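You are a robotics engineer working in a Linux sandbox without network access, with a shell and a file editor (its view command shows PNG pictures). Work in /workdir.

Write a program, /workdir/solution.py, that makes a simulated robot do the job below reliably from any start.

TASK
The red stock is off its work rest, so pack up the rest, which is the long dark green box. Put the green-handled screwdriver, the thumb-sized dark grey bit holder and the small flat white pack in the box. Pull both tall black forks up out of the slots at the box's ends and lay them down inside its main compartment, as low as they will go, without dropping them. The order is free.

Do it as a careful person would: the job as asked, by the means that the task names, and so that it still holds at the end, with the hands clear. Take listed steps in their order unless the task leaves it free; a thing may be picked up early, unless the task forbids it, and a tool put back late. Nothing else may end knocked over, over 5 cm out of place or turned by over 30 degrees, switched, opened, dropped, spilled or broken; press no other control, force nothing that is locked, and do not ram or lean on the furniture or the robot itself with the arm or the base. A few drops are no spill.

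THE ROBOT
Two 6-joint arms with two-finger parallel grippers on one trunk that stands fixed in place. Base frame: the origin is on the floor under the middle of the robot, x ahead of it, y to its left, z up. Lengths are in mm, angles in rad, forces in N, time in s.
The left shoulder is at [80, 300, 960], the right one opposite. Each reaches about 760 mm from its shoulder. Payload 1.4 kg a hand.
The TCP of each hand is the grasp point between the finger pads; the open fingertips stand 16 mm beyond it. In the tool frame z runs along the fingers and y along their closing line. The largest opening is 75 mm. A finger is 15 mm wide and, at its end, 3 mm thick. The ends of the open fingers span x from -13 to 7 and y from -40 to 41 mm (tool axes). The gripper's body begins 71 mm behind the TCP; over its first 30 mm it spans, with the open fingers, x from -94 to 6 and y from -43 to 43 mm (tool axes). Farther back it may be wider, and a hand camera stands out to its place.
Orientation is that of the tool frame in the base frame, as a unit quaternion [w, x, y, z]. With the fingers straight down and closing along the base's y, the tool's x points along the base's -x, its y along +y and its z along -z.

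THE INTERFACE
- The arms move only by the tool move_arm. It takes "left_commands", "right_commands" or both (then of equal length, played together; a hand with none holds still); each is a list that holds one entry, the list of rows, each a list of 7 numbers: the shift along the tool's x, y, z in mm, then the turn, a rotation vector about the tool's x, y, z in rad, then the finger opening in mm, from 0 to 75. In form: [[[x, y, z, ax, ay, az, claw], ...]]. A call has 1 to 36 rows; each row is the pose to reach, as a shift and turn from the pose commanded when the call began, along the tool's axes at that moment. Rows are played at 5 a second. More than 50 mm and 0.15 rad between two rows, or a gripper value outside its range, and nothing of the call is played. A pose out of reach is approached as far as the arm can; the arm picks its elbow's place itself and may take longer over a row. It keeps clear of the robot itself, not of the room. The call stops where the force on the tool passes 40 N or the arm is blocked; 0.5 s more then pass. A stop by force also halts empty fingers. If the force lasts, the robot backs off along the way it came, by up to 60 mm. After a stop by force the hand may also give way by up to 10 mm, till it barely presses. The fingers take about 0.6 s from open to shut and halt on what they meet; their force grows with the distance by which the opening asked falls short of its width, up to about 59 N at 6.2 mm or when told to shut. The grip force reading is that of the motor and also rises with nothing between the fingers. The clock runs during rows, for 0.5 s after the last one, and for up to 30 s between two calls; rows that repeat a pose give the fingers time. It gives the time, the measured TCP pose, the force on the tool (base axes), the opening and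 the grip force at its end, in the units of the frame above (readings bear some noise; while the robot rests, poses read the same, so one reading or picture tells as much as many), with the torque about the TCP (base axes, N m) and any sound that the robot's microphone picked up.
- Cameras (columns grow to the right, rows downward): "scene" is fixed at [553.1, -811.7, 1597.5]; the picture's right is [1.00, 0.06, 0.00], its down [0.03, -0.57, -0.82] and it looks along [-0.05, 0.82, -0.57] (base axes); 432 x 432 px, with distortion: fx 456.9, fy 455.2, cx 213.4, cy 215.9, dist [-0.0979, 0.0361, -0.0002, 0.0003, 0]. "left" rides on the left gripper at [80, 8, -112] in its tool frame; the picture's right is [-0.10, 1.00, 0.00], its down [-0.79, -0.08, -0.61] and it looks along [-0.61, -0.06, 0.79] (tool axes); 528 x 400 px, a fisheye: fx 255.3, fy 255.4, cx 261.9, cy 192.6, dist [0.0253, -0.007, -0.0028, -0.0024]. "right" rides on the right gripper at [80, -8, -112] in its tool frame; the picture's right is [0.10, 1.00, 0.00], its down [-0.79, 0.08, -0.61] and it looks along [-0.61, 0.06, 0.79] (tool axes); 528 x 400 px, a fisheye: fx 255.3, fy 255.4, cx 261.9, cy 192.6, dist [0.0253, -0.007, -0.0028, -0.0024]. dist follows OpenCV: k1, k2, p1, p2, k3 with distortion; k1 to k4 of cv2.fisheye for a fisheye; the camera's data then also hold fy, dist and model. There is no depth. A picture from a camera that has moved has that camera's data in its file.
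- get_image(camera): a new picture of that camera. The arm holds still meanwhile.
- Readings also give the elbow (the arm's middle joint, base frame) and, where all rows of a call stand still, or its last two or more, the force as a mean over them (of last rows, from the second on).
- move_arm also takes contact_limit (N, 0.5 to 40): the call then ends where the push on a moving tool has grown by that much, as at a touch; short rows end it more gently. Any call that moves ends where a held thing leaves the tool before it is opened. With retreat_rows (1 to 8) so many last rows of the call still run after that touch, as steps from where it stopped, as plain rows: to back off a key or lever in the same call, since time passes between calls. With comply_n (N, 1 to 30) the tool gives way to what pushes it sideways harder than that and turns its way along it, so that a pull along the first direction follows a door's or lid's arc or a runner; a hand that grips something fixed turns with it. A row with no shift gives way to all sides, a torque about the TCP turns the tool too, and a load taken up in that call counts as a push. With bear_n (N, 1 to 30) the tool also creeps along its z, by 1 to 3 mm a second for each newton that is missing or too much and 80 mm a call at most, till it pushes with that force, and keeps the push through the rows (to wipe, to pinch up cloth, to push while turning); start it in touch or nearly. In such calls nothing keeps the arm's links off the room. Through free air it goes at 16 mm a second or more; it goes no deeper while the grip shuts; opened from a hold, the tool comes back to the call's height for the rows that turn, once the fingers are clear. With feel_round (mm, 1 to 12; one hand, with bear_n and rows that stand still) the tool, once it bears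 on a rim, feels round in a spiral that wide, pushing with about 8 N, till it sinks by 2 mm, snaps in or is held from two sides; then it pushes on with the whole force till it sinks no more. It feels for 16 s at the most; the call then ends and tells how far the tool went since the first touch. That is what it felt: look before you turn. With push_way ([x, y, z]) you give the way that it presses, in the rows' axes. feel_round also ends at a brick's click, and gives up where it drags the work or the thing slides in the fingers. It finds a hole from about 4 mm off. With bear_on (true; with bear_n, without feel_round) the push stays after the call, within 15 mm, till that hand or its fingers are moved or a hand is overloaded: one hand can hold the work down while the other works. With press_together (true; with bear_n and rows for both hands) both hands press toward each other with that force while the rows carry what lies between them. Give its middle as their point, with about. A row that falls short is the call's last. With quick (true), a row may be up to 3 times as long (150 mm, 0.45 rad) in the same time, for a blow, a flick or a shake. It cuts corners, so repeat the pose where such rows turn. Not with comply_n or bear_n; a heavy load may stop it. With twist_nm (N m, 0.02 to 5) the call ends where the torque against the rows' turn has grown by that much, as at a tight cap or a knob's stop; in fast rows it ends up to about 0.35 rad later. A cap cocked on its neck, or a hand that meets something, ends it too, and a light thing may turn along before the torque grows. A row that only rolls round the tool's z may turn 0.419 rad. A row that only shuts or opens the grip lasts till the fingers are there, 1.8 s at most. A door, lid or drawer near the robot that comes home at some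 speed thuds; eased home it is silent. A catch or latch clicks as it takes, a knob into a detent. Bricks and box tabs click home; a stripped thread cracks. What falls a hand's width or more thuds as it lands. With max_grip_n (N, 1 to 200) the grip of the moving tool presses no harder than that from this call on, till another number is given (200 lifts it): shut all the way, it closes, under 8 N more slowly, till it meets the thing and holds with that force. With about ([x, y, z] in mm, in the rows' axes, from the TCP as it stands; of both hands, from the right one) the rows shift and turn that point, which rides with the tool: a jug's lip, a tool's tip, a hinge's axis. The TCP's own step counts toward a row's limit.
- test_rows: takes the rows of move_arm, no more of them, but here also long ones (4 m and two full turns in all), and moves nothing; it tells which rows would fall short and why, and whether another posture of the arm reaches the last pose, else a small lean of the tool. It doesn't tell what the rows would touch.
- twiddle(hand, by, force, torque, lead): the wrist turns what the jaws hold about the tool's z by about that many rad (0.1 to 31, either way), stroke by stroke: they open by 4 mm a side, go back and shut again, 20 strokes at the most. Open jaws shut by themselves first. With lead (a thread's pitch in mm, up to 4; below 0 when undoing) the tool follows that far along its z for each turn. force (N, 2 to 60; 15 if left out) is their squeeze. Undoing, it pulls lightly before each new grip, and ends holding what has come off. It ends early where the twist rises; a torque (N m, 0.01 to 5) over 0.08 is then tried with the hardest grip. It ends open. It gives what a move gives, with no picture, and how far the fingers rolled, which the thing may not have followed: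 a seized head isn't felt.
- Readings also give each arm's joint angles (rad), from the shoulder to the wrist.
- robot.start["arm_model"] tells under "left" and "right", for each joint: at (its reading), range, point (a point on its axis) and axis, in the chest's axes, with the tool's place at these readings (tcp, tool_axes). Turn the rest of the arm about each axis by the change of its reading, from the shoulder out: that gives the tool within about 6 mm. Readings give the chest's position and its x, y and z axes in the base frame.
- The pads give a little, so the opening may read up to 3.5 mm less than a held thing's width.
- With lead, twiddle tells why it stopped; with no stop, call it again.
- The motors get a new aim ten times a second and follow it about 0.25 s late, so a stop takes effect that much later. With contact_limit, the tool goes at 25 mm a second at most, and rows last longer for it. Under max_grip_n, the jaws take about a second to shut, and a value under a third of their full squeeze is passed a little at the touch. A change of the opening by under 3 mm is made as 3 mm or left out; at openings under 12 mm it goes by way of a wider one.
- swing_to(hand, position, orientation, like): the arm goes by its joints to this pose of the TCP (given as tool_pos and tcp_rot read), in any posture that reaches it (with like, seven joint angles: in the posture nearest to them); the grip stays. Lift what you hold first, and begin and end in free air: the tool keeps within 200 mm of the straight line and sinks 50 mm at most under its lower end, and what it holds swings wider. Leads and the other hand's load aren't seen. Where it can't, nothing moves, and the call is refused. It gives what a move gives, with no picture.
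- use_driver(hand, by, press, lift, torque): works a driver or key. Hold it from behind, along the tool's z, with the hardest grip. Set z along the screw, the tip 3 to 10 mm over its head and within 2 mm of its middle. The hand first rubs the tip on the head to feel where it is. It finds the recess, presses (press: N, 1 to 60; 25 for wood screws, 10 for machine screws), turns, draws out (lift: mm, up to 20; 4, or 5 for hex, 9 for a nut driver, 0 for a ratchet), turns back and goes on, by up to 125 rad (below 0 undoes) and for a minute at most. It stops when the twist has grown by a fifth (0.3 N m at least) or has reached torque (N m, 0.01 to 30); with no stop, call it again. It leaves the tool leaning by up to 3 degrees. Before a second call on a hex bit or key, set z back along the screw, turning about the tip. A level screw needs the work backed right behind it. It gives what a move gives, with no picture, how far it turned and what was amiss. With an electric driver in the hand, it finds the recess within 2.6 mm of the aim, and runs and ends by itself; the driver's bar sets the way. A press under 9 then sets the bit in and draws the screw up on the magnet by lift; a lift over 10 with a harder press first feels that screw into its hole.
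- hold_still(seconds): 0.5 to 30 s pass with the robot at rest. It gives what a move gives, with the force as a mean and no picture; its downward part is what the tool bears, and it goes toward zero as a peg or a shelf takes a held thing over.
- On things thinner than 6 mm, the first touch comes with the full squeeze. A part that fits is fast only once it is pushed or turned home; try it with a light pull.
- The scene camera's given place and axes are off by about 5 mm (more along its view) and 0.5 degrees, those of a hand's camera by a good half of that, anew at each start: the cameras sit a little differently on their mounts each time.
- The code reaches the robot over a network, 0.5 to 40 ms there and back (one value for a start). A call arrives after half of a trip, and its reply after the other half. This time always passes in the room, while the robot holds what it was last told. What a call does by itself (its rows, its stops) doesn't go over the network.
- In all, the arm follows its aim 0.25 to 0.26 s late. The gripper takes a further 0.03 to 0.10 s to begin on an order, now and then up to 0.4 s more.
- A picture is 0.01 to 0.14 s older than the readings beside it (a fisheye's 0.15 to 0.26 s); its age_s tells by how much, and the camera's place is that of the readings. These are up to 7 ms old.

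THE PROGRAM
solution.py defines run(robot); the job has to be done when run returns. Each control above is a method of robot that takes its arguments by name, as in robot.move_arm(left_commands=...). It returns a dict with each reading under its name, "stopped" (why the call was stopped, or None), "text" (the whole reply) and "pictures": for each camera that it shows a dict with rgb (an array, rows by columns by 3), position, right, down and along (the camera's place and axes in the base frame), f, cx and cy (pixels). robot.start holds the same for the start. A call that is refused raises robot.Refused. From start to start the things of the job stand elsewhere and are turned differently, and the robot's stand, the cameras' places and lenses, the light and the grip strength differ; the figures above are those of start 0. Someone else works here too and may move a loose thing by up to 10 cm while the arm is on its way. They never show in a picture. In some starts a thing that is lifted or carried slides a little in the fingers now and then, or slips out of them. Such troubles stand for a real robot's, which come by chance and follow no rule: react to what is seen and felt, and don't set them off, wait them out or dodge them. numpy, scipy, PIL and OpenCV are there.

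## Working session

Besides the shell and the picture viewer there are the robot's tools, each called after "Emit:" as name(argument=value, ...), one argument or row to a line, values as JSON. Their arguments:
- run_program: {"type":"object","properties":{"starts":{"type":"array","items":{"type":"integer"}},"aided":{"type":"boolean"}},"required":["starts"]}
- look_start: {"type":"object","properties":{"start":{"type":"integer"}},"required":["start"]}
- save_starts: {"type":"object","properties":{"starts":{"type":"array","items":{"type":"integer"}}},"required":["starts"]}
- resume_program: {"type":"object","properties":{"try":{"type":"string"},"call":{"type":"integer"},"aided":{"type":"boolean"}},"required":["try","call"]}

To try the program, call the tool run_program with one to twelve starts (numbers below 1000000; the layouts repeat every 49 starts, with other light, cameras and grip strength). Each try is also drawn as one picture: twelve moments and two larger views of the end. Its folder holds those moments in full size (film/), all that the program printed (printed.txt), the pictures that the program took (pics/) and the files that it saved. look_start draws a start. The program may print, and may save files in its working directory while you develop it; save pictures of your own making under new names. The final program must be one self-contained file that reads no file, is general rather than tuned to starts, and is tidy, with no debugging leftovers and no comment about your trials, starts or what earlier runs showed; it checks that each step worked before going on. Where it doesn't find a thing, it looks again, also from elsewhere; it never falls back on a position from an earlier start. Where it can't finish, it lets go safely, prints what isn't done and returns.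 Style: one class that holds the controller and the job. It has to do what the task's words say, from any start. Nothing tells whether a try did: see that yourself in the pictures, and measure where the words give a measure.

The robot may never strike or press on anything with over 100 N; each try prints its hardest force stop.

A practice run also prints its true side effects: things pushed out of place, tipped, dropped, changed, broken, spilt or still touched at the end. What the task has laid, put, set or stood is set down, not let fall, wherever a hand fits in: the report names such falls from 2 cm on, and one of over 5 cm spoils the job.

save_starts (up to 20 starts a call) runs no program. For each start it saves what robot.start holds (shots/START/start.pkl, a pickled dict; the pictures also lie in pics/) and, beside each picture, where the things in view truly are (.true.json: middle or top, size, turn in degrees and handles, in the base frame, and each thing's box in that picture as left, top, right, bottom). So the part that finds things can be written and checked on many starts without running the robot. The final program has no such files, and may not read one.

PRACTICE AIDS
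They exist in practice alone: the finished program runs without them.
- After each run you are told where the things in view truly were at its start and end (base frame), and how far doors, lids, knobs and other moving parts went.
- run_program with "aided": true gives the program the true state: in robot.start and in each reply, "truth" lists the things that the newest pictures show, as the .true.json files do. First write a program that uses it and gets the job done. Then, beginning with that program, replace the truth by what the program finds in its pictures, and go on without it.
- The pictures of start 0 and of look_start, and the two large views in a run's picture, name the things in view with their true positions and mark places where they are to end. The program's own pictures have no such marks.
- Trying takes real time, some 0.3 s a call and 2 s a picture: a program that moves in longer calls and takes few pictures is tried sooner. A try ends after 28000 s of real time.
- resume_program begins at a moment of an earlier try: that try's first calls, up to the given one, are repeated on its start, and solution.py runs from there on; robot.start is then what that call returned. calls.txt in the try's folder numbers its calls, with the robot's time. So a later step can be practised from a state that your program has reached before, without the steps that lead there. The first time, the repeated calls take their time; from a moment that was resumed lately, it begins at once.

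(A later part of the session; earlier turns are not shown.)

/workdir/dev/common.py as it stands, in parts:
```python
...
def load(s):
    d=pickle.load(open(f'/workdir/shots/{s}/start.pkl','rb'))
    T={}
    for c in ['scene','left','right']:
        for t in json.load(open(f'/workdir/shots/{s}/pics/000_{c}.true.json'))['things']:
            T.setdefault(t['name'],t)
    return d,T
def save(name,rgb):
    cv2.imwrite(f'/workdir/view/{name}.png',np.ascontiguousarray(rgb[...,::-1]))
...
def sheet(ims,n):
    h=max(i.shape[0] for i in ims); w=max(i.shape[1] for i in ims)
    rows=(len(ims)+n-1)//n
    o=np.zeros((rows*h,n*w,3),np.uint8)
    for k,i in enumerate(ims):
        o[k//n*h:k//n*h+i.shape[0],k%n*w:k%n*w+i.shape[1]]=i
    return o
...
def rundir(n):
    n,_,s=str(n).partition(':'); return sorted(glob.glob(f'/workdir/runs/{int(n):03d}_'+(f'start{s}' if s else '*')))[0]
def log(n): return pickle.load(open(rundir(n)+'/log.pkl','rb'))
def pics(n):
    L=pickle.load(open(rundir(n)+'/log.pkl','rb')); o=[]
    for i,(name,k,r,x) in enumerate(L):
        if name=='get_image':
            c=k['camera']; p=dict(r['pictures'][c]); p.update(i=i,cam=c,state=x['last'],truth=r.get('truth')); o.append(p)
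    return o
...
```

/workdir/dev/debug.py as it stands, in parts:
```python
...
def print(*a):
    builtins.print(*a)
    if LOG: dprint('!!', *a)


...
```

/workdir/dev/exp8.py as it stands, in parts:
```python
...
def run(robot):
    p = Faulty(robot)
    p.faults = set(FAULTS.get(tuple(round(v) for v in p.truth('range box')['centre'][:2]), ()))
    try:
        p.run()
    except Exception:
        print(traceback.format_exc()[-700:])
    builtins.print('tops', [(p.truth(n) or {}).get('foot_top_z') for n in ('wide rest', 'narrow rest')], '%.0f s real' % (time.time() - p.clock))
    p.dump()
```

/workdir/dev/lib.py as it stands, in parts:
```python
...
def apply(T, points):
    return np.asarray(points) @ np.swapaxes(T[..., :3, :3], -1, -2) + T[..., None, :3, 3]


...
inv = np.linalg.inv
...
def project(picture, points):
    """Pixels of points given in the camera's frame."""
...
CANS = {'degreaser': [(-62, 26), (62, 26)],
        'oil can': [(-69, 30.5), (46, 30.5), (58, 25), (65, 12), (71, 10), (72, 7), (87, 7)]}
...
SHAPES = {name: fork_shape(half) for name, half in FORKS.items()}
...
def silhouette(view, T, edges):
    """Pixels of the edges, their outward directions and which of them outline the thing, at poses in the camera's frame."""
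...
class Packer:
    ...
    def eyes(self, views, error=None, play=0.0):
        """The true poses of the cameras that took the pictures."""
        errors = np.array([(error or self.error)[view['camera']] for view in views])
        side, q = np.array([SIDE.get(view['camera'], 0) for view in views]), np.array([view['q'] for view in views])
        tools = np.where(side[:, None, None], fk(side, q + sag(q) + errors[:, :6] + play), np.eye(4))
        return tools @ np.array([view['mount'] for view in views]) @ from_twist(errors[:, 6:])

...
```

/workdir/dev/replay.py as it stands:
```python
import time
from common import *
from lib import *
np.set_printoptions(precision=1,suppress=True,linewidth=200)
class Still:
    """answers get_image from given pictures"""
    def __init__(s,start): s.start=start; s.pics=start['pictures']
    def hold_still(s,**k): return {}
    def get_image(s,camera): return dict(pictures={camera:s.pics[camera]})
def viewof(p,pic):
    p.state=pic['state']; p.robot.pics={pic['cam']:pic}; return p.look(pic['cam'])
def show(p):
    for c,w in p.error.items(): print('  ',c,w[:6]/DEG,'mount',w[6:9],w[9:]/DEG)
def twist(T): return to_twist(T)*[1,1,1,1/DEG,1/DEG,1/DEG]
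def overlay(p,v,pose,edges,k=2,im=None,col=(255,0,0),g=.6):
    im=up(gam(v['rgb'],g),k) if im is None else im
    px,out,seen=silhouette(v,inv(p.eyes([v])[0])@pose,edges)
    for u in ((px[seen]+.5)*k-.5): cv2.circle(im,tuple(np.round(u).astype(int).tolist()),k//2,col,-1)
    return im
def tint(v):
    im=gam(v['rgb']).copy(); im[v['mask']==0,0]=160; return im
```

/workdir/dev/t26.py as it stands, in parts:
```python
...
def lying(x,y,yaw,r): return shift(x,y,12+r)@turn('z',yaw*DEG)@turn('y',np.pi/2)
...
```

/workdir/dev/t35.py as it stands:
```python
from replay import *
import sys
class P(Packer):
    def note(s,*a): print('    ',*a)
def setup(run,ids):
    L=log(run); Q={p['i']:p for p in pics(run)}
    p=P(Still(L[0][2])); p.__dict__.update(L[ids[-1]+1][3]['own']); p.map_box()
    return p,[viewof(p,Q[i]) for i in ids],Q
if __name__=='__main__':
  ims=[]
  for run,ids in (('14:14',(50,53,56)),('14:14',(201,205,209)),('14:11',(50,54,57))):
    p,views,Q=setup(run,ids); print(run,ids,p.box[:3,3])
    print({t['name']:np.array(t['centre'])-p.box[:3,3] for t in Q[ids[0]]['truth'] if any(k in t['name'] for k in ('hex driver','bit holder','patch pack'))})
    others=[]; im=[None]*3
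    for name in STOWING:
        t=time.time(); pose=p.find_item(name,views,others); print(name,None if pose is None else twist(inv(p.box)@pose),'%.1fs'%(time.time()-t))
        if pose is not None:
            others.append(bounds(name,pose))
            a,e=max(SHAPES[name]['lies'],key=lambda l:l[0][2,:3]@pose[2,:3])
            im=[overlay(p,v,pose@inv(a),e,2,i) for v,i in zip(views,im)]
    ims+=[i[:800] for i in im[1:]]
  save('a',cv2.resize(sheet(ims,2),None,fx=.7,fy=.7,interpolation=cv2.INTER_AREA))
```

```bash
cd /workdir; for s in 15 1; do echo "=== $s"; grep -v "^ *[0-9]* *[0-9]*s" runs/023_start$s/debug.txt | sed -n 1,48p | cut -c1-210; done
```

```text
=== 15
   # box 0.5445859872611465 [674.1 -96.4 900.   -0.   -0.   -0. ]
   # cal 0.5520491803278689 [693.1 -90.1 897.5  -0.    0.   -0. ] {'left': array([-0.1,  0.1,  0.9, -2.7,  0. , -0.8,  0.5,  2. ,  4.9]), 'right': array([-0.5, -0.2,  0.7, -2.3, -1.3, -4.9, -1.2,  0.8, -7. ]), 
   # cans {'degreaser': (array([22.1,  1.3, 38.3]), np.float64(26.233055073388293)), 'oil can': (array([ -0.2, 114.7,  42.7]), np.float64(-93.04256663833486))}
   # tool right -44.542086751211365 [ 0.6 35.   0.8  0.4  8. ]
   # refind oil can 0.7454545454545455 [-1.7  0.4  0.5  0.   0.  -0.5]
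   = gun oil spray can    [ 15. 154.  42.] {'yaw': -2.0, 'tilt': 90, 'foot_top_z': [911.0, 974.0]}
   = white degreaser can  [24.  5. 38.] {'yaw': -67.0, 'tilt': 90, 'foot_top_z': [901.0, 975.0]}
   # look after oil can 0.6052631578947368 [ 13.8 136.2  42.5] [-0.1 -1.  -0. ]
   = oil spray button     [ 7. 65. 42.] {'now': -0.0}
   = gun oil spray can    [ 17. 144.  42.] {'yaw': 173.0, 'tilt': 90, 'foot_top_z': [907.0, 977.0]}
   # room 49.45601061015429 29.932038831134676 38.0 0.002562345689236194
   # tool right -1.0748730554487806 [  0.3   0.8   2.3 -36.8  -3.2]
   # refind degreaser 0.6666666666666666 [10.5 -0.7 -0.1 -0.  -0.  -3.5]
!! making room: the right arm does not reach that far
   # room 49.45601061015429 29.932038831134676 38.0 0.002562345689236194
   # tool right -1.0748730554487806 [  0.3   0.8   2.3 -36.8  -3.2]
   # refind degreaser 0.5909090909090909 [11.8  1.7 -0.  -0.  -0.  -2.7]
!! making room: the right arm does not reach that far
   # room 49.45601061015429 29.932038831134676 38.0 0.002562345689236194
   # tool right -1.0748730554487806 [  0.3   0.8   2.3 -36.8  -3.2]
   # refind degreaser 0.5606060606060606 [11.3  2.2 -0.1 -0.  -0.  -3.1]
!! making room: the right arm does not reach that far
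   # room 49.45601061015429 29.932038831134676 38.0 0.002562345689236194
   # tool right -1.0748730554487806 [  0.3   0.8   2.3 -36.8  -3.2]
   # refind degreaser 0.5151515151515151 [11.2  1.7  0.1 -0.  -0.  -2.5]
   = white degreaser can  [17. 30. 38.] {'yaw': -73.0, 'tilt': 90, 'foot_top_z': [908.0, 968.0]}
   = gun oil spray can    [ 17. 144.  42.] {'yaw': 173.0, 'tilt': 90, 'foot_top_z': [907.0, 977.0]}
   # look after degreaser 0.6818181818181818 [23.4 30.9 38. ] [1.  0.3 0. ]
   = white degreaser can  [17. 29. 38.] {'yaw': -73.0, 'tilt': 90, 'foot_top_z': [908.0, 968.0]}
   = degreaser cap        [67. 45. 38.] {'yaw': -73.0, 'tilt': 90, 'foot_top_z': [908.0, 968.0]}
   # room 12.047190035641925 3.8282671400377346 8.32766646071795 9.260403112382589
   # candidate screwdriver 0.69 [-227.  168.] [-234.2  170.5    0.3   -0.     0.   167.6] [1. 0. 0.]
   # candidate screwdriver 0.45 [-314.  201.] [-316.4  240.3   -0.2    0.    -0.   -87. ] [1. 0. 0.]
   # candidate bit holder 0.64 [-293.  -15.] [-296.3  -17.4    0.2    0.    -0.   -31.8] [0. 0. 1.]
   # candidate pack 0.82 [-275.  -78.] [-266.   -74.3   -0.     0.     0.    28.8] [0. 0. 1.]
   # candidate pack 0.39 [ -62. -333.] [ -34.7 -319.3   -0.1   -0.     0.   169.8] [1. 0. 0.]
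   # item screwdriver right -22.130897090688556 [-349.1  -15.8   -0.     7.7    7.    73.9 -115.   114.1  -17.9  -45.8   12.6]
   # item screwdriver left -484.43188668813707 [-166.6   41.3   -0.    10.     7.    20.   -60.3   14.3  -15.6  -35.6   27.8]
   # refind screwdriver 0.7333333333333333 [ 0.2  3.8  0.5 -0.  -0.  -0.3]
   # check box 0.5204081632653061 [-0.1  0.5  0.  -0.  -0.  -0. ]
   # lowered 2.396443313335177
   # look after screwdriver 0.3333333333333333 [  82.  -150.4   24.5] [-0.2 -1.  -0. ]
   = green hex driver     [  88. -148.   23.] {'yaw': 168.0, 'tilt': 92, 'foot_top_z': [904.0, 941.0]}
   # look after screwdriver 0.3416666666666667 [  84.2 -151.9   24.5] [-0.1 -1.   0. ]
   = green hex driver     [  88. -148.   23.] {'yaw': 168.0, 'tilt': 92, 'foot_top_z': [904.0, 941.0]}
   # item bit holder right -31.459622300859547 [-297.3   37.3   -9.6    4.9    7.   -61.5   30.3  -11.6   15.9    1.8   11.1]
   # item bit holder left -25.76848337273868 [-30.8  45.3  21.1   5.    6.9 -49.9 149.9   4.3  -4.2   0.7  19.9]
   # refind bit holder 0.5476190476190477 [-2.4  0.2  0.3  0.  -0.  -0. ]
=== 1
   # box 0.36038961038961037 [679.9 146.  900.   -0.   -0.    0. ]
   # cal 0.5036340316374519 [674.9 153.3 900.2   0.    0.   -0. ] {'left': array([ 1.5, -0.2,  0.7,  1.1,  1.3, -2.2, -0.1, -0.2, -1.2]), 'right': array([-1.1,  0.5,  1. ,  3.5, -0.2, -2.6,  2.3,  0.6, -4.7]), 
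   # cans {'degreaser': (array([23.5,  0.1, 38.4]), np.float64(-153.62795867953866)), 'oil can': (array([ -1. , 112.9,  42.7]), np.float64(-92.989972772083))}
   # tool left -2.6342520475496043 [0.2 8.  0.6 0.2 8. ]
   # refind oil can 0.45263157894736844 [-1.7  2.3 -0.  -0.   0.   0.2]
   = gun oil spray can    [ 10. 148.  42.] {'yaw': -4.0, 'tilt': 90, 'foot_top_z': [908.0, 977.0]}
   = white degreaser can  [18. -2. 38.] {'yaw': -64.0, 'tilt': 90, 'foot_top_z': [902.0, 973.0]}
   # look after oil can 0.5604395604395604 [  4.1 136.9  42.5] [-0.1 -1.  -0. ]
   = oil spray button     [ 3. 69. 43.] {'now': -0.0}
   = gun oil spray can    [  8. 148.  43.] {'yaw': -3.0, 'tilt': 90, 'foot_top_z': [907.0, 978.0]}
   # room 50.68918546524879 33.9800561980603 38.0 0.002562345262520059
   # tool left -2.031835643256663 [ -1.2   1.    0.7 -40.3 -11.9]
   # refind degreaser 0.9 [-0.7 -0.2  0.2 -0.  -0.  -0.3]
   = white degreaser can  [12. 18. 38.] {'yaw': -73.0, 'tilt': 90, 'foot_top_z': [903.0, 973.0]}
   = gun oil spray can    [  8. 148.  43.] {'yaw': -3.0, 'tilt': 90, 'foot_top_z': [907.0, 978.0]}
   # look after degreaser 0.7636363636363637 [18.8 22.2 38. ] [-1.  -0.3 -0. ]
   = white degreaser can  [12. 18. 38.] {'yaw': -73.0, 'tilt': 90, 'foot_top_z': [903.0, 973.0]}
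   = degreaser cap        [62. 33. 38.] {'yaw': -73.0, 'tilt': 90, 'foot_top_z': [903.0, 973.0]}
   # room 20.83459194143014 12.610669654527797 15.411234301721201 9.280548782473899
   # tool left -2.4519552528516817 [ -1.    0.9  -2.2 -42.1  -0.2]
   # refind degreaser 0.0 [ -7.4 -14.7   0.    0.   -0.   -5.5]
!! making room: it is no longer where it was
   # room 20.83459194143014 12.610669654527797 15.411234301721201 9.280548782473899
   # tool left -2.4519552528516817 [ -1.    0.9  -2.2 -42.1  -0.2]
   # refind degreaser 0.0 [ -7.4 -14.7   0.    0.   -0.   -5.5]
!! making room: it is no longer where it was
   # room 20.83459194143014 12.610669654527797 15.411234301721201 9.280548782473899
   # tool left -2.4519552528516817 [ -1.    0.9  -2.2 -42.1  -0.2]
   # refind degreaser 0.0 [ -7.4 -14.7   0.    0.   -0.   -5.5]
!! making room: it is no longer where it was
   # room 20.83459194143014 12.610669654527797 15.411234301721201 9.280548782473899
   # tool left -2.4519552528516817 [ -1.    0.9  -2.2 -42.1  -0.2]
   # refind degreaser 0.0 [ -7.4 -14.7   0.    0.   -0.   -5.5]
!! making room: it is no longer where it was
   # candidate screwdriver 0.64 [-233.  168.] [-234.6  168.9    0.3   -0.    -0.   167.8] [1. 0. 0.]
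   # candidate bit holder 0.5 [-233.    6.] [-230.5    6.3    0.1    0.     0.   127.3] [0. 0. 1.]
   # candidate pack 0.7 [-221. -222.] [-221.6 -226.9   -0.3   -0.     0.  -114.1] [0. 0. 1.]
   # candidate pack 0.37 [-218. -219.] [-217.  -218.2    0.2   -0.    -0.    66.1] [1. 0. 0.]
   # item screwdriver left -26.628467557365163 [-57.5   6.7   2.6   0.3   7.   58.5 -82.6 119.8 -22.6 -45.7  12.4]
   # item screwdriver right -1050.435536683785 [ 232.9   35.9   28.6   10.     7.    61.  -128.    10.5  -15.4  -45.5   13. ]
   # refind screwdriver 0.6451612903225806 [ 1.8 -0.7  0.2 -0.   0.  -1. ]
   # check box 0.42295081967213116 [-1.3  1.9 -0.  -0.   0.   0. ]
   # lowered 1.7752462801514268
   # look after screwdriver 0.3333333333333333 [ 84.5 -62.8  24.5] [-0.1  1.  -0. ]
   = green hex driver     [ 86. -63.  23.] {'yaw': -179.0, 'tilt': 92, 'foot_top_z': [908.0, 938.0]}
   # look after screwdriver 0.3333333333333333 [ 84.5 -62.8  24.5] [-0.1  1.  -0. ]
   = green hex driver     [ 86. -63.  23.] {'yaw': -179.0, 'tilt': 92, 'foot_top_z': [908.0, 938.0]}
   # item bit holder left -3.6375879742876185 [-237.5   26.8    2.2    5.     4.   -65.9  132.6    0.    -0.1    0.7    1. ]
```

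```bash
cd /workdir && echo "=== 8"; grep -v "^ *[0-9]* *[0-9]*s" runs/023_start8/debug.txt | sed -n 1,70p | cut -c1-210
```

```text
=== 8
   # box 0.37898089171974525 [694.7  98.1 900.   -0.   -0.   -0. ]
   # cal 0.5072343943778421 [688.4 108.6 900.8  -0.    0.    0. ] {'left': array([-1.2,  0.1, -0.1, -0.7, -2.4,  1.9,  0.7, -0.4,  1.9]), 'right': array([-0.7,  0.3, -0. , -1. , -0.8, -1.9,  3.3,  1. ,  0.4]), 
   # cans {'degreaser': (array([22.3, -0.1, 38.3]), np.float64(26.280945073472196)), 'oil can': (array([ -0.9, 112.9,  42.6]), np.float64(-93.14332168297435))}
   # tool left -5.273702296484652 [ 0.  25.1  0.6  0.   8. ]
   # refind oil can 0.654320987654321 [-5.4 -0.9 -0.2 -0.  -0.   0.1]
   = gun oil spray can    [  6. 150.  42.] {'yaw': -4.0, 'tilt': 90, 'foot_top_z': [907.0, 977.0]}
   = white degreaser can  [18. -3. 38.] {'yaw': -64.0, 'tilt': 90, 'foot_top_z': [902.0, 973.0]}
   # look after oil can 0.6896551724137931 [ -1.8 144.5  42.5] [-0.1 -1.   0. ]
   = oil spray button     [ 0. 71. 42.] {'now': -0.0}
   = gun oil spray can    [  5. 150.  42.] {'yaw': -4.0, 'tilt': 90, 'foot_top_z': [907.0, 977.0]}
   # room 50.89720453817128 43.31344118668625 38.0 0.002562345120281331
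   # tool left -6.9656774204949565 [ -1.3   1.1   0.6 -40.8  -3.4]
   # refind degreaser 0.85 [ 3.7  4.2 -0.   0.   0.  -0.2]
   = white degreaser can  [15. 16. 38.] {'yaw': -81.0, 'tilt': 90, 'foot_top_z': [901.0, 975.0]}
   = gun oil spray can    [  5. 150.  42.] {'yaw': -4.0, 'tilt': 90, 'foot_top_z': [907.0, 977.0]}
   # look after degreaser 0.7272727272727273 [20.1 20.4 38. ] [ 1.   0.2 -0. ]
   = white degreaser can  [15. 17. 38.] {'yaw': -81.0, 'tilt': 90, 'foot_top_z': [901.0, 975.0]}
   = degreaser cap        [66. 25. 38.] {'yaw': -81.0, 'tilt': 90, 'foot_top_z': [901.0, 975.0]}
   # room 15.070733156529599 22.5339933784892 17.30531047858578 17.144861902955817
   # tool left -7.219681011133363 [ -0.8   1.    0.7 -16.   -9.4]
   # refind degreaser 0.6666666666666666 [ 3.6  2.8 -0.  -0.  -0.   0.5]
   = white degreaser can  [16. 25. 38.] {'yaw': -93.0, 'tilt': 90, 'foot_top_z': [902.0, 974.0]}
   = gun oil spray can    [  5. 151.  42.] {'yaw': -4.0, 'tilt': 90, 'foot_top_z': [907.0, 977.0]}
   # look after degreaser 0.7727272727272727 [21.3 25.5 38. ] [ 1. -0. -0.]
   = white degreaser can  [16. 24. 38.] {'yaw': -93.0, 'tilt': 90, 'foot_top_z': [901.0, 975.0]}
   = degreaser cap        [68. 22. 38.] {'yaw': -93.0, 'tilt': 90, 'foot_top_z': [901.0, 975.0]}
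   # room 3.5093791916573025 13.668082172333534 12.337727291998661 29.103348237293623
   # candidate screwdriver 0.75 [-233.  168.] [-234.7  171.9   -0.3   -0.     0.   168.2] [1. 0. 0.]
   # candidate bit holder 0.65 [-167.  -66.] [-168.   -64.8    0.2   -0.     0.  -146.4] [0. 0. 1.]
   # candidate pack 0.74 [-263. -222.] [-266.  -222.6    0.     0.    -0.    -5.2] [0. 0. 1.]
   # candidate pack 0.42 [-143.  -66.] [-138.6  -59.2   -0.    -0.     0.  -179.1] [ 0. -1.  0.]
   # candidate pack 0.36 [-272. -225.] [-258.2 -225.6    0.2   -0.     0.    -5. ] [1. 0. 0.]
   # item screwdriver left -49.46452433185204 [-24.4  42.9   0.1  -2.5   6.5  21.5 -90.5  52.9   8.4 -30.1   1. ]
   # item screwdriver right -569.9379436054946 [164.3  -5.3 -23.6   9.9   7.   20.1 -80.1 115.2  45.7 -18.    1. ]
   # item screwdriver left -67.0818168278947 [-105.3   -0.5    0.     9.5    3.4    6.  -101.5  108.1  -34.8  -45.     1. ]
   # item screwdriver right -598.8870770442844 [ 178.9   -3.7  -23.9   10.     7.   -53.3 -178.1   28.2   42.9  -40.5    6.1]
   # item screwdriver right -67.53220966003003 [182.9  32.7   0.  -12.4   6.9  20.2 -83.1  80.9  12.3 -45.8   6.5]
   # item screwdriver left -42.35300359402127 [-13.5  51.   -0.1   9.2   7.   30.5 -89.8  47.2  22.6 -26.8  12.3]
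   # item screwdriver left -42.97118817997156 [-163.9   48.4    0.1    9.7    6.9   31.   -88.7   47.8   23.3  -29.3   12.8]
   # item screwdriver right -50.98398216701376 [ -63.9   15.9    1.1    7.9    7.    25.  -121.5   57.4   31.2  -45.8   18.9]
   # refind screwdriver 0.5535714285714286 [ 0.8  4.7  0.5 -0.   0.  -1.1]
   # check box 0.549520766773163 [ 0.1 -0.7  0.  -0.   0.   0. ]
   # lowered 3.491586594398279
   # look after screwdriver 0.45 [ 16.6 -64.2  24.5] [-0.5  0.9  0. ]
   = green hex driver     [ 19. -67.  23.] {'yaw': -138.0, 'tilt': 92, 'foot_top_z': [906.0, 940.0]}
   # item bit holder left -9.78963822711459 [145.5  39.2   7.    5.    6.3 -62.4 142.7  -1.   -1.7   9.5   2. ]
   # refind bit holder 0.35714285714285715 [ 0.5 -0.3  0.3  0.  -0.  -0. ]
!! >> injected tip bit holder
!! bit holder: it slipped out of the fingers
   # candidate bit holder 0.58 [-164.  -96.] [-170.5  -92.6    0.2    0.     0.   -13.1] [1. 0. 0.]
   # candidate pack 0.87 [-272. -222.] [-268.2 -223.     0.1    0.    -0.   174.5] [0. 0. 1.]
   # candidate pack 0.4 [ -62. -372.] [ -54.1 -364.2    0.1   -0.     0.  -148.6] [0. 0. 1.]
   # candidate pack 0.37 [-302. -171.] [-299.  -150.     0.1    0.    -0.   -90.2] [1. 0. 0.]
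   # item bit holder left -37.013743986948306 [-210.8   39.4    0.1   -2.4    6.9  -59.3   78.4    5.1   -8.6    9.2   19.2]
   # item bit holder right -214.4043389699131 [-244.3   50.     0.1   -2.6    7.   -78.    49.3    9.4   26.7  -25.6   25.9]
   # item bit holder left -44.386695891886994 [ 63.7  40.5   0.2  -0.1   7.  -57.  -24.8  -9.2  -9.7   3.9  27.8]
   # item bit holder right -47.91427166672854 [  63.8   40.5   -0.1   -0.2    7.   -56.4 -175.2   11.9    9.8    2.9   27.2]
   # refind bit holder 0.0 [-6.7  3.3  0.   0.  -0.   5.7]
!! bit holder: it is no longer where it was
   # candidate bit holder 0.57 [-164.  -93.] [-171.5  -91.6    0.3   -0.    -0.   -14.8] [1. 0. 0.]
   # candidate pack 0.86 [-272. -222.] [-268.2 -223.    -0.     0.     0.    -5.4] [0. 0. 1.]
   # candidate pack 0.36 [-71. 291.] [-63.4 305.1   0.1   0.   -0.  -91. ] [ 0. -1.  0.]
   # candidate pack 0.43 [-299. -213.] [-261.9 -224.     0.5    0.     0.   174.3] [1. 0. 0.]
   # candidate pack 0.46 [-275. -219.] [-261.2 -224.     0.5   -0.     0.    -5.6] [1. 0. 0.]
   # item bit holder left -36.28920258331377 [-246.7   37.7    0.1   -5.8    7.   -56.1   78.6    4.7   -8.7    7.6   18.1]
   # item bit holder right -213.40031009722938 [-319.    50.8   -0.    -3.3    7.   -77.4   39.6    9.4   27.   -24.9   26.4]
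   # item bit holder left -44.188907257356874 [ 20.8  39.4  -0.   -2.9   7.  -55.7 -24.5 -10.1 -11.9   4.1  27.9]
   # item bit holder right -47.89645284005747 [ 113.5   41.4   -0.     1.4    6.9  -55.3 -176.6    6.     6.1    1.1   27.4]
   # refind bit holder 0.3 [ 1.2  0.4  0.1  0.  -0.   1.7]
   # check box 0.38362068965517243 [-0.7  3.8 -0.  -0.  -0.   0. ]
```

```bash
cd /workdir && for d in runs/02[0-3]_*; do echo "$d $(grep -m1 '# cal' $d/debug.txt | sed 's/.*# cal [0-9.]* \[\([^]]*\)\].*/\1/' | awk '{print $1,$2}')"; grep "item screwdriver" $d/debug.txt | awk '$5>-100' | cut -c22-150 | head -3; grep -A1 "look after screwdriver" $d/debug.txt | tail -1 | cut -c1-80; done; cat > dev/t81.py <<'EOF'
from common import *
import sys
np.set_printoptions(precision=0,suppress=True)
for d in sorted(glob.glob('/workdir/runs/02*')):
    L=pickle.load(open(d+'/log.pkl','rb')); T=[t for l in L for t in (l[2].get('truth') or [])]
    if not T: continue
    B=np.array(next(t for t in T if 'range box' in t['name'])['centre'])*[1,1,0]+[0,0,900]
    def seq(n):
        o=[]
        for t in T:
            if n in t['name']:
                v=(*(np.array(t['centre'])-B)[:2].round().astype(int).tolist(),int(t['yaw']))
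                if not o or np.abs(np.subtract(v,o[-1])).max()>3: o.append(v)
        return o
    print(d[-12:],B[:2],'deg',seq('white degreaser'),'oil',seq('gun oil')[-1])
EOF
cd dev; python3 t81.py
```

```text
runs/020_start127 686. -109.8
 right -22.71136387659808 [-237.4  -11.     0.2    9.4    7.    74.9 -105.7  105.9  -11.8  -45.8   11.9]
   = green hex driver     [  91. -131.   23.] {'yaw': 174.0, 'tilt': 92, 'foot_t
runs/020_start128 679.6 100.7
 left -36.3225918463515 [329.6   1.6  -3.7   6.4   7.   20.4 -80.3  83.2  -4.3 -45.3  10.6]
 left -44.25987592486183 [-172.     1.2    5.     9.4    7.    25.7  -88.4  113.6  -29.4  -40.5    2.5]
 right -36.65236331127772 [-118.1   16.     0.4    8.3    6.1   30.2 -124.2   59.9   25.8  -45.8   11.7]
   = green hex driver     [  88. -123.   23.] {'yaw': -4.0, 'tilt': 92, 'foot_to
runs/020_start130 680.4 183.
 left -24.484896970924513 [-161.6    2.2    4.3    4.9    7.    64.1  -65.5  114.7  -18.3  -45.8   11.8]
   = green hex driver     [ 90. -42.  23.] {'yaw': 180.0, 'tilt': 92, 'foot_top_
runs/020_start135 676.9 11.4
 right -71.4443335147671 [-249.9  -42.2  -10.2   10.     7.    69.9  -94.7  128.2  -42.2  -45.5    5.5]
 left -79.6465225117658 [-118.6   51.7   -0.2    9.9    6.9   20.7  -62.3   60.    30.3  -43.9   27.1]
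 right -74.40016751993092 [-313.5  -42.2  -10.3    9.7    7.    60.   -89.   127.1  -43.8  -45.8    3.4]
   = green hex driver     [  86. -104.   23.] {'yaw': -171.0, 'tilt': 92, 'foot_
runs/021_start126 637.8 -20.
 right -22.585436828609918 [-270.4  -26.3   -0.1   -0.     6.9   70.1  -83.1   98.    -5.1  -40.2   12.4]
 left -59.54840788216907 [-11.   10.   -0.5  -1.    6.7  33.3 -72.2 128.  -41.8 -45.3  18.2]
   = green hex driver     [  80. -114.   23.] {'yaw': 167.0, 'tilt': 92, 'foot_t
runs/021_start132 631.3 109.
 left -19.97640533379547 [ 340.9   -0.2   -5.5    8.3    7.    74.8 -108.    72.9  -12.5  -45.8   11.4]
   = green hex driver     [  95. -149.   23.] {'yaw': -179.0, 'tilt': 92, 'foot_
runs/021_start138 687.6 38.6
 left -74.82686244252048 [-151.4    9.8    0.5   -1.4    7.    24.9  -73.6  127.4  -45.8  -45.8   24.3]
 right -98.23996750248999 [265.1  53.9  12.9   8.9   7.   32.7 -65.8  41.8 -33.9 -34.2  11.3]
 right -99.60282432021688 [ -31.6   53.9   12.9   10.     6.8   49.8 -141.    46.2   42.5  -19.1    1.1]
   = green hex driver     [  86. -106.   23.] {'yaw': 13.0, 'tilt': 92, 'foot_to
runs/021_start166 624.3 72.7
 left -22.355165304926626 [-151.4   10.5    2.3    0.7    7.    70.2  -60.   108.9  -14.1  -45.8   12.5]
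   = green hex driver     [ 87. -38.  23.] {'yaw': -178.0, 'tilt': 92, 'foot_top
runs/022_start11 683.4 -84.3
 right -20.966313241221528 [-299.4  -13.9   -0.     9.7    7.    75.7 -111.4  110.1  -16.   -45.7   11.6]
   = green hex driver     [  84. -138.   23.] {'yaw': -13.0, 'tilt': 92, 'foot_t
runs/022_start14 676.3 103.6
 left -34.76926043881098 [-137.     9.8    0.8    7.8    6.9   36.7  -80.7  129.4  -29.5  -44.1   12.5]
 left -38.18229107011272 [-154.3    1.7    0.2    6.2    5.2   37.9  -75.6  135.4  -38.2  -39.4   15.4]
   = green hex driver     [ 95. -67.  23.] {'yaw': -2.0, 'tilt': 92, 'foot_top_z
runs/022_start5 629.9 -46.3
 right -20.820676707761532 [-268.    -1.5   -7.8    9.7    7.    71.7 -105.9   95.5   -4.3  -45.     9. ]
 left -64.96366746905929 [-27.8  11.1  -0.3  -4.9   7.   25.7 -77.2 127.2 -45.7 -43.1  15.3]
 right -21.215596163845415 [-213.7   -1.5   -8.1    8.7    7.    71.4 -107.6   95.1   -4.2  -44.6    8.7]
   = green hex driver     [  85. -136.   23.] {'yaw': 170.0, 'tilt': 92, 'foot_t
runs/022_start9 681.4 159.1
 left -29.192835518538732 [200.7   0.   -4.2   5.6   7.   36.6 -97.3  91.    0.6 -45.5  11.2]
 left -28.5161087044021 [-109.7    4.5    1.9    8.3    6.8   54.6  -76.7  122.5  -24.8  -45.7   12.4]
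   = green hex driver     [ 89. -58.  23.] {'yaw': 178.0, 'tilt': 92, 'foot_top_
runs/023_start1 674.9 153.3
 left -26.628467557365163 [-57.5   6.7   2.6   0.3   7.   58.5 -82.6 119.8 -22.6 -45.7  12.4]
   = green hex driver     [ 86. -63.  23.] {'yaw': -179.0, 'tilt': 92, 'foot_top
runs/023_start10 636.7 -29.9
 right -23.20655570485622 [-239.5  -24.    -0.1    8.6    7.    70.2  -78.1   94.3   -3.3  -39.9   11.9]
 left -62.831036757403105 [-156.1   10.3    1.    -1.3    6.9   23.8  -76.7  122.3  -42.   -42.4    9.5]
   = green hex driver     [  94. -109.   23.] {'yaw': -178.0, 'tilt': 92, 'foot_
runs/023_start15 693.1 -90.1
 right -22.130897090688556 [-349.1  -15.8   -0.     7.7    7.    73.9 -115.   114.1  -17.9  -45.8   12.6]
   = green hex driver     [  88. -148.   23.] {'yaw': 168.0, 'tilt': 92, 'foot_t
runs/023_start8 688.4 108.6
 left -49.46452433185204 [-24.4  42.9   0.1  -2.5   6.5  21.5 -90.5  52.9   8.4 -30.1   1. ]
 left -67.0818168278947 [-105.3   -0.5    0.     9.5    3.4    6.  -101.5  108.1  -34.8  -45.     1. ]
 right -67.53220966003003 [182.9  32.7   0.  -12.4   6.9  20.2 -83.1  80.9  12.3 -45.8   6.5]
   = green hex driver     [ 19. -67.  23.] {'yaw': -138.0, 'tilt': 92, 'foot_top
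020_start127 [680. -90.] deg [(18, -3, -64), (14, 6, -64), (12, 12, -65), (8, 22, -66), (7, 26, -69), (6, 30, -73), (5, 33, -78)] oil (7, 153, -3)
020_start128 [680. 110.] deg [(18, -3, -64), (18, 1, -68), (17, 7, -69), (15, 12, -69), (14, 16, -70), (12, 21, -70), (10, 26, -73), (11, 30, -78), (12, 34, -79), (12, 35, -84)] oil (7, 147, -4)
020_start130 [680. 160.] deg [(18, -3, -64), (17, 1, -66), (15, 6, -68), (16, 13, -78), (15, 17, -80), (14, 25, -80), (13, 31, -80), (11, 35, -78), (10, 40, -81)] oil (-2, 153, -3)
020_start135 [680.  10.] deg [(18, -3, -64), (16, 2, -64), (7, 21, -65), (7, 25, -68)] oil (9, 147, -2)
021_start126 [630. -40.] deg [(18, -3, -64), (17, 1, -64), (14, 7, -64), (12, 11, -64), (8, 20, -66), (6, 25, -70), (5, 29, 116), (4, 33, 105)] oil (9, 149, 1)
021_start132 [630. 110.] deg [(18, -3, -64), (14, 7, -65), (12, 11, -66), (11, 15, -66), (9, 20, -66), (7, 24, -74), (6, 25, 113), (5, 29, 108), (4, 32, 103)] oil (-3, 153, -3)
021_start138 [680.  10.] deg [(18, -3, -64), (14, 10, -66), (11, 18, -68), (8, 25, -69), (9, 31, -74), (7, 35, -83)] oil (7, 149, -3)
021_start166 [630.  60.] deg [(18, -3, -64), (14, 6, -64), (12, 11, -64), (8, 19, -65), (5, 24, 115), (5, 26, 111), (3, 29, 106)] oil (6, 152, -5)
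/022_start11 [680. -90.] deg [(18, -3, -64), (18, 3, -66), (16, 10, -68), (14, 15, -68), (11, 22, -69), (9, 29, 116), (8, 30, 108)] oil (3, 154, -2)
/022_start14 [680. 110.] deg [(18, -3, -64), (18, 1, -66), (15, 7, -66), (13, 12, -66), (13, 16, -70), (13, 19, -74), (12, 23, -73), (11, 29, -76), (13, 33, -79)] oil (9, 152, -3)
s/022_start5 [630. -40.] deg [(18, -3, -64), (17, 1, -64), (14, 6, -64), (12, 11, -64), (9, 18, -64), (5, 25, 113), (4, 27, 109), (3, 32, 106)] oil (3, 152, -2)
s/022_start9 [680. 160.] deg [(18, -3, -64), (19, 1, -67), (15, 9, -67), (13, 15, -68), (10, 21, -67), (10, 24, -71), (11, 28, -74)] oil (6, 152, -4)
s/023_start1 [680. 160.] deg [(18, -3, -64), (15, 6, -65), (13, 11, -65), (12, 16, -71), (10, 25, -68)] oil (6, 148, -3)
/023_start10 [630. -40.] deg [(18, -3, -64), (14, 7, -64), (12, 12, -65), (11, 16, -66), (8, 22, -66), (6, 26, -98), (6, 26, 156), (6, 26, 120), (6, 27, 112), (5, 31, 106), (2, 38, 94)] oil (16, 154, 175)
/023_start15 [680. -90.] deg [(18, -3, -64), (23, 4, -66), (23, 11, -68), (21, 17, -72), (19, 23, -73), (17, 30, -73)] oil (17, 144, 173)
s/023_start8 [680. 110.] deg [(18, -3, -64), (19, 1, -67), (18, 3, -72), (17, 5, -76), (16, 10, -80), (15, 14, -80), (15, 18, -81), (16, 21, -88), (16, 24, -93), (17, 28, -93)] oil (6, 150, -4)
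```

```bash
cd /workdir/dev && cat > t82.py <<'EOF'
from t35 import *
ims=[]
for run,key in (('23:1','refind degreaser 0.0'),('23:8','refind bit holder 0.0')):
    N=pickle.load(open(rundir(run)+'/notes.pkl','rb'))['refind']; L=log(run); Q={p['i']:p for p in pics(run)}
    i,name=next((n[0],n[1]) for n in N if n[2]==0)
    p=P(Still(L[0][2])); p.__dict__.update(L[i][3]['own']); v=viewof(p,Q[i])
    pose=p.box@p.packed[name] if name in CANS else p.lying[name]
    a,e=max(SHAPES[name]['lies'],key=lambda l:l[0][2,:3]@pose[2,:3])
    im=np.ascontiguousarray(tint(v))
    for u in project(v,apply(inv(p.eyes([v])[0])@pose@inv(a),e[:,0])): cv2.circle(im,tuple(np.round(u).astype(int).tolist()),1,(0,255,0),-1)
    ims.append(im); print(run,i,silhouette(v,inv(p.eyes([v])[0])@pose@inv(a),e)[2].sum())
save('a',sheet(ims,2))
EOF
OMP_NUM_THREADS=1 python3 t82.py
```

```text
23:1 121 0
23:8 268 30
```

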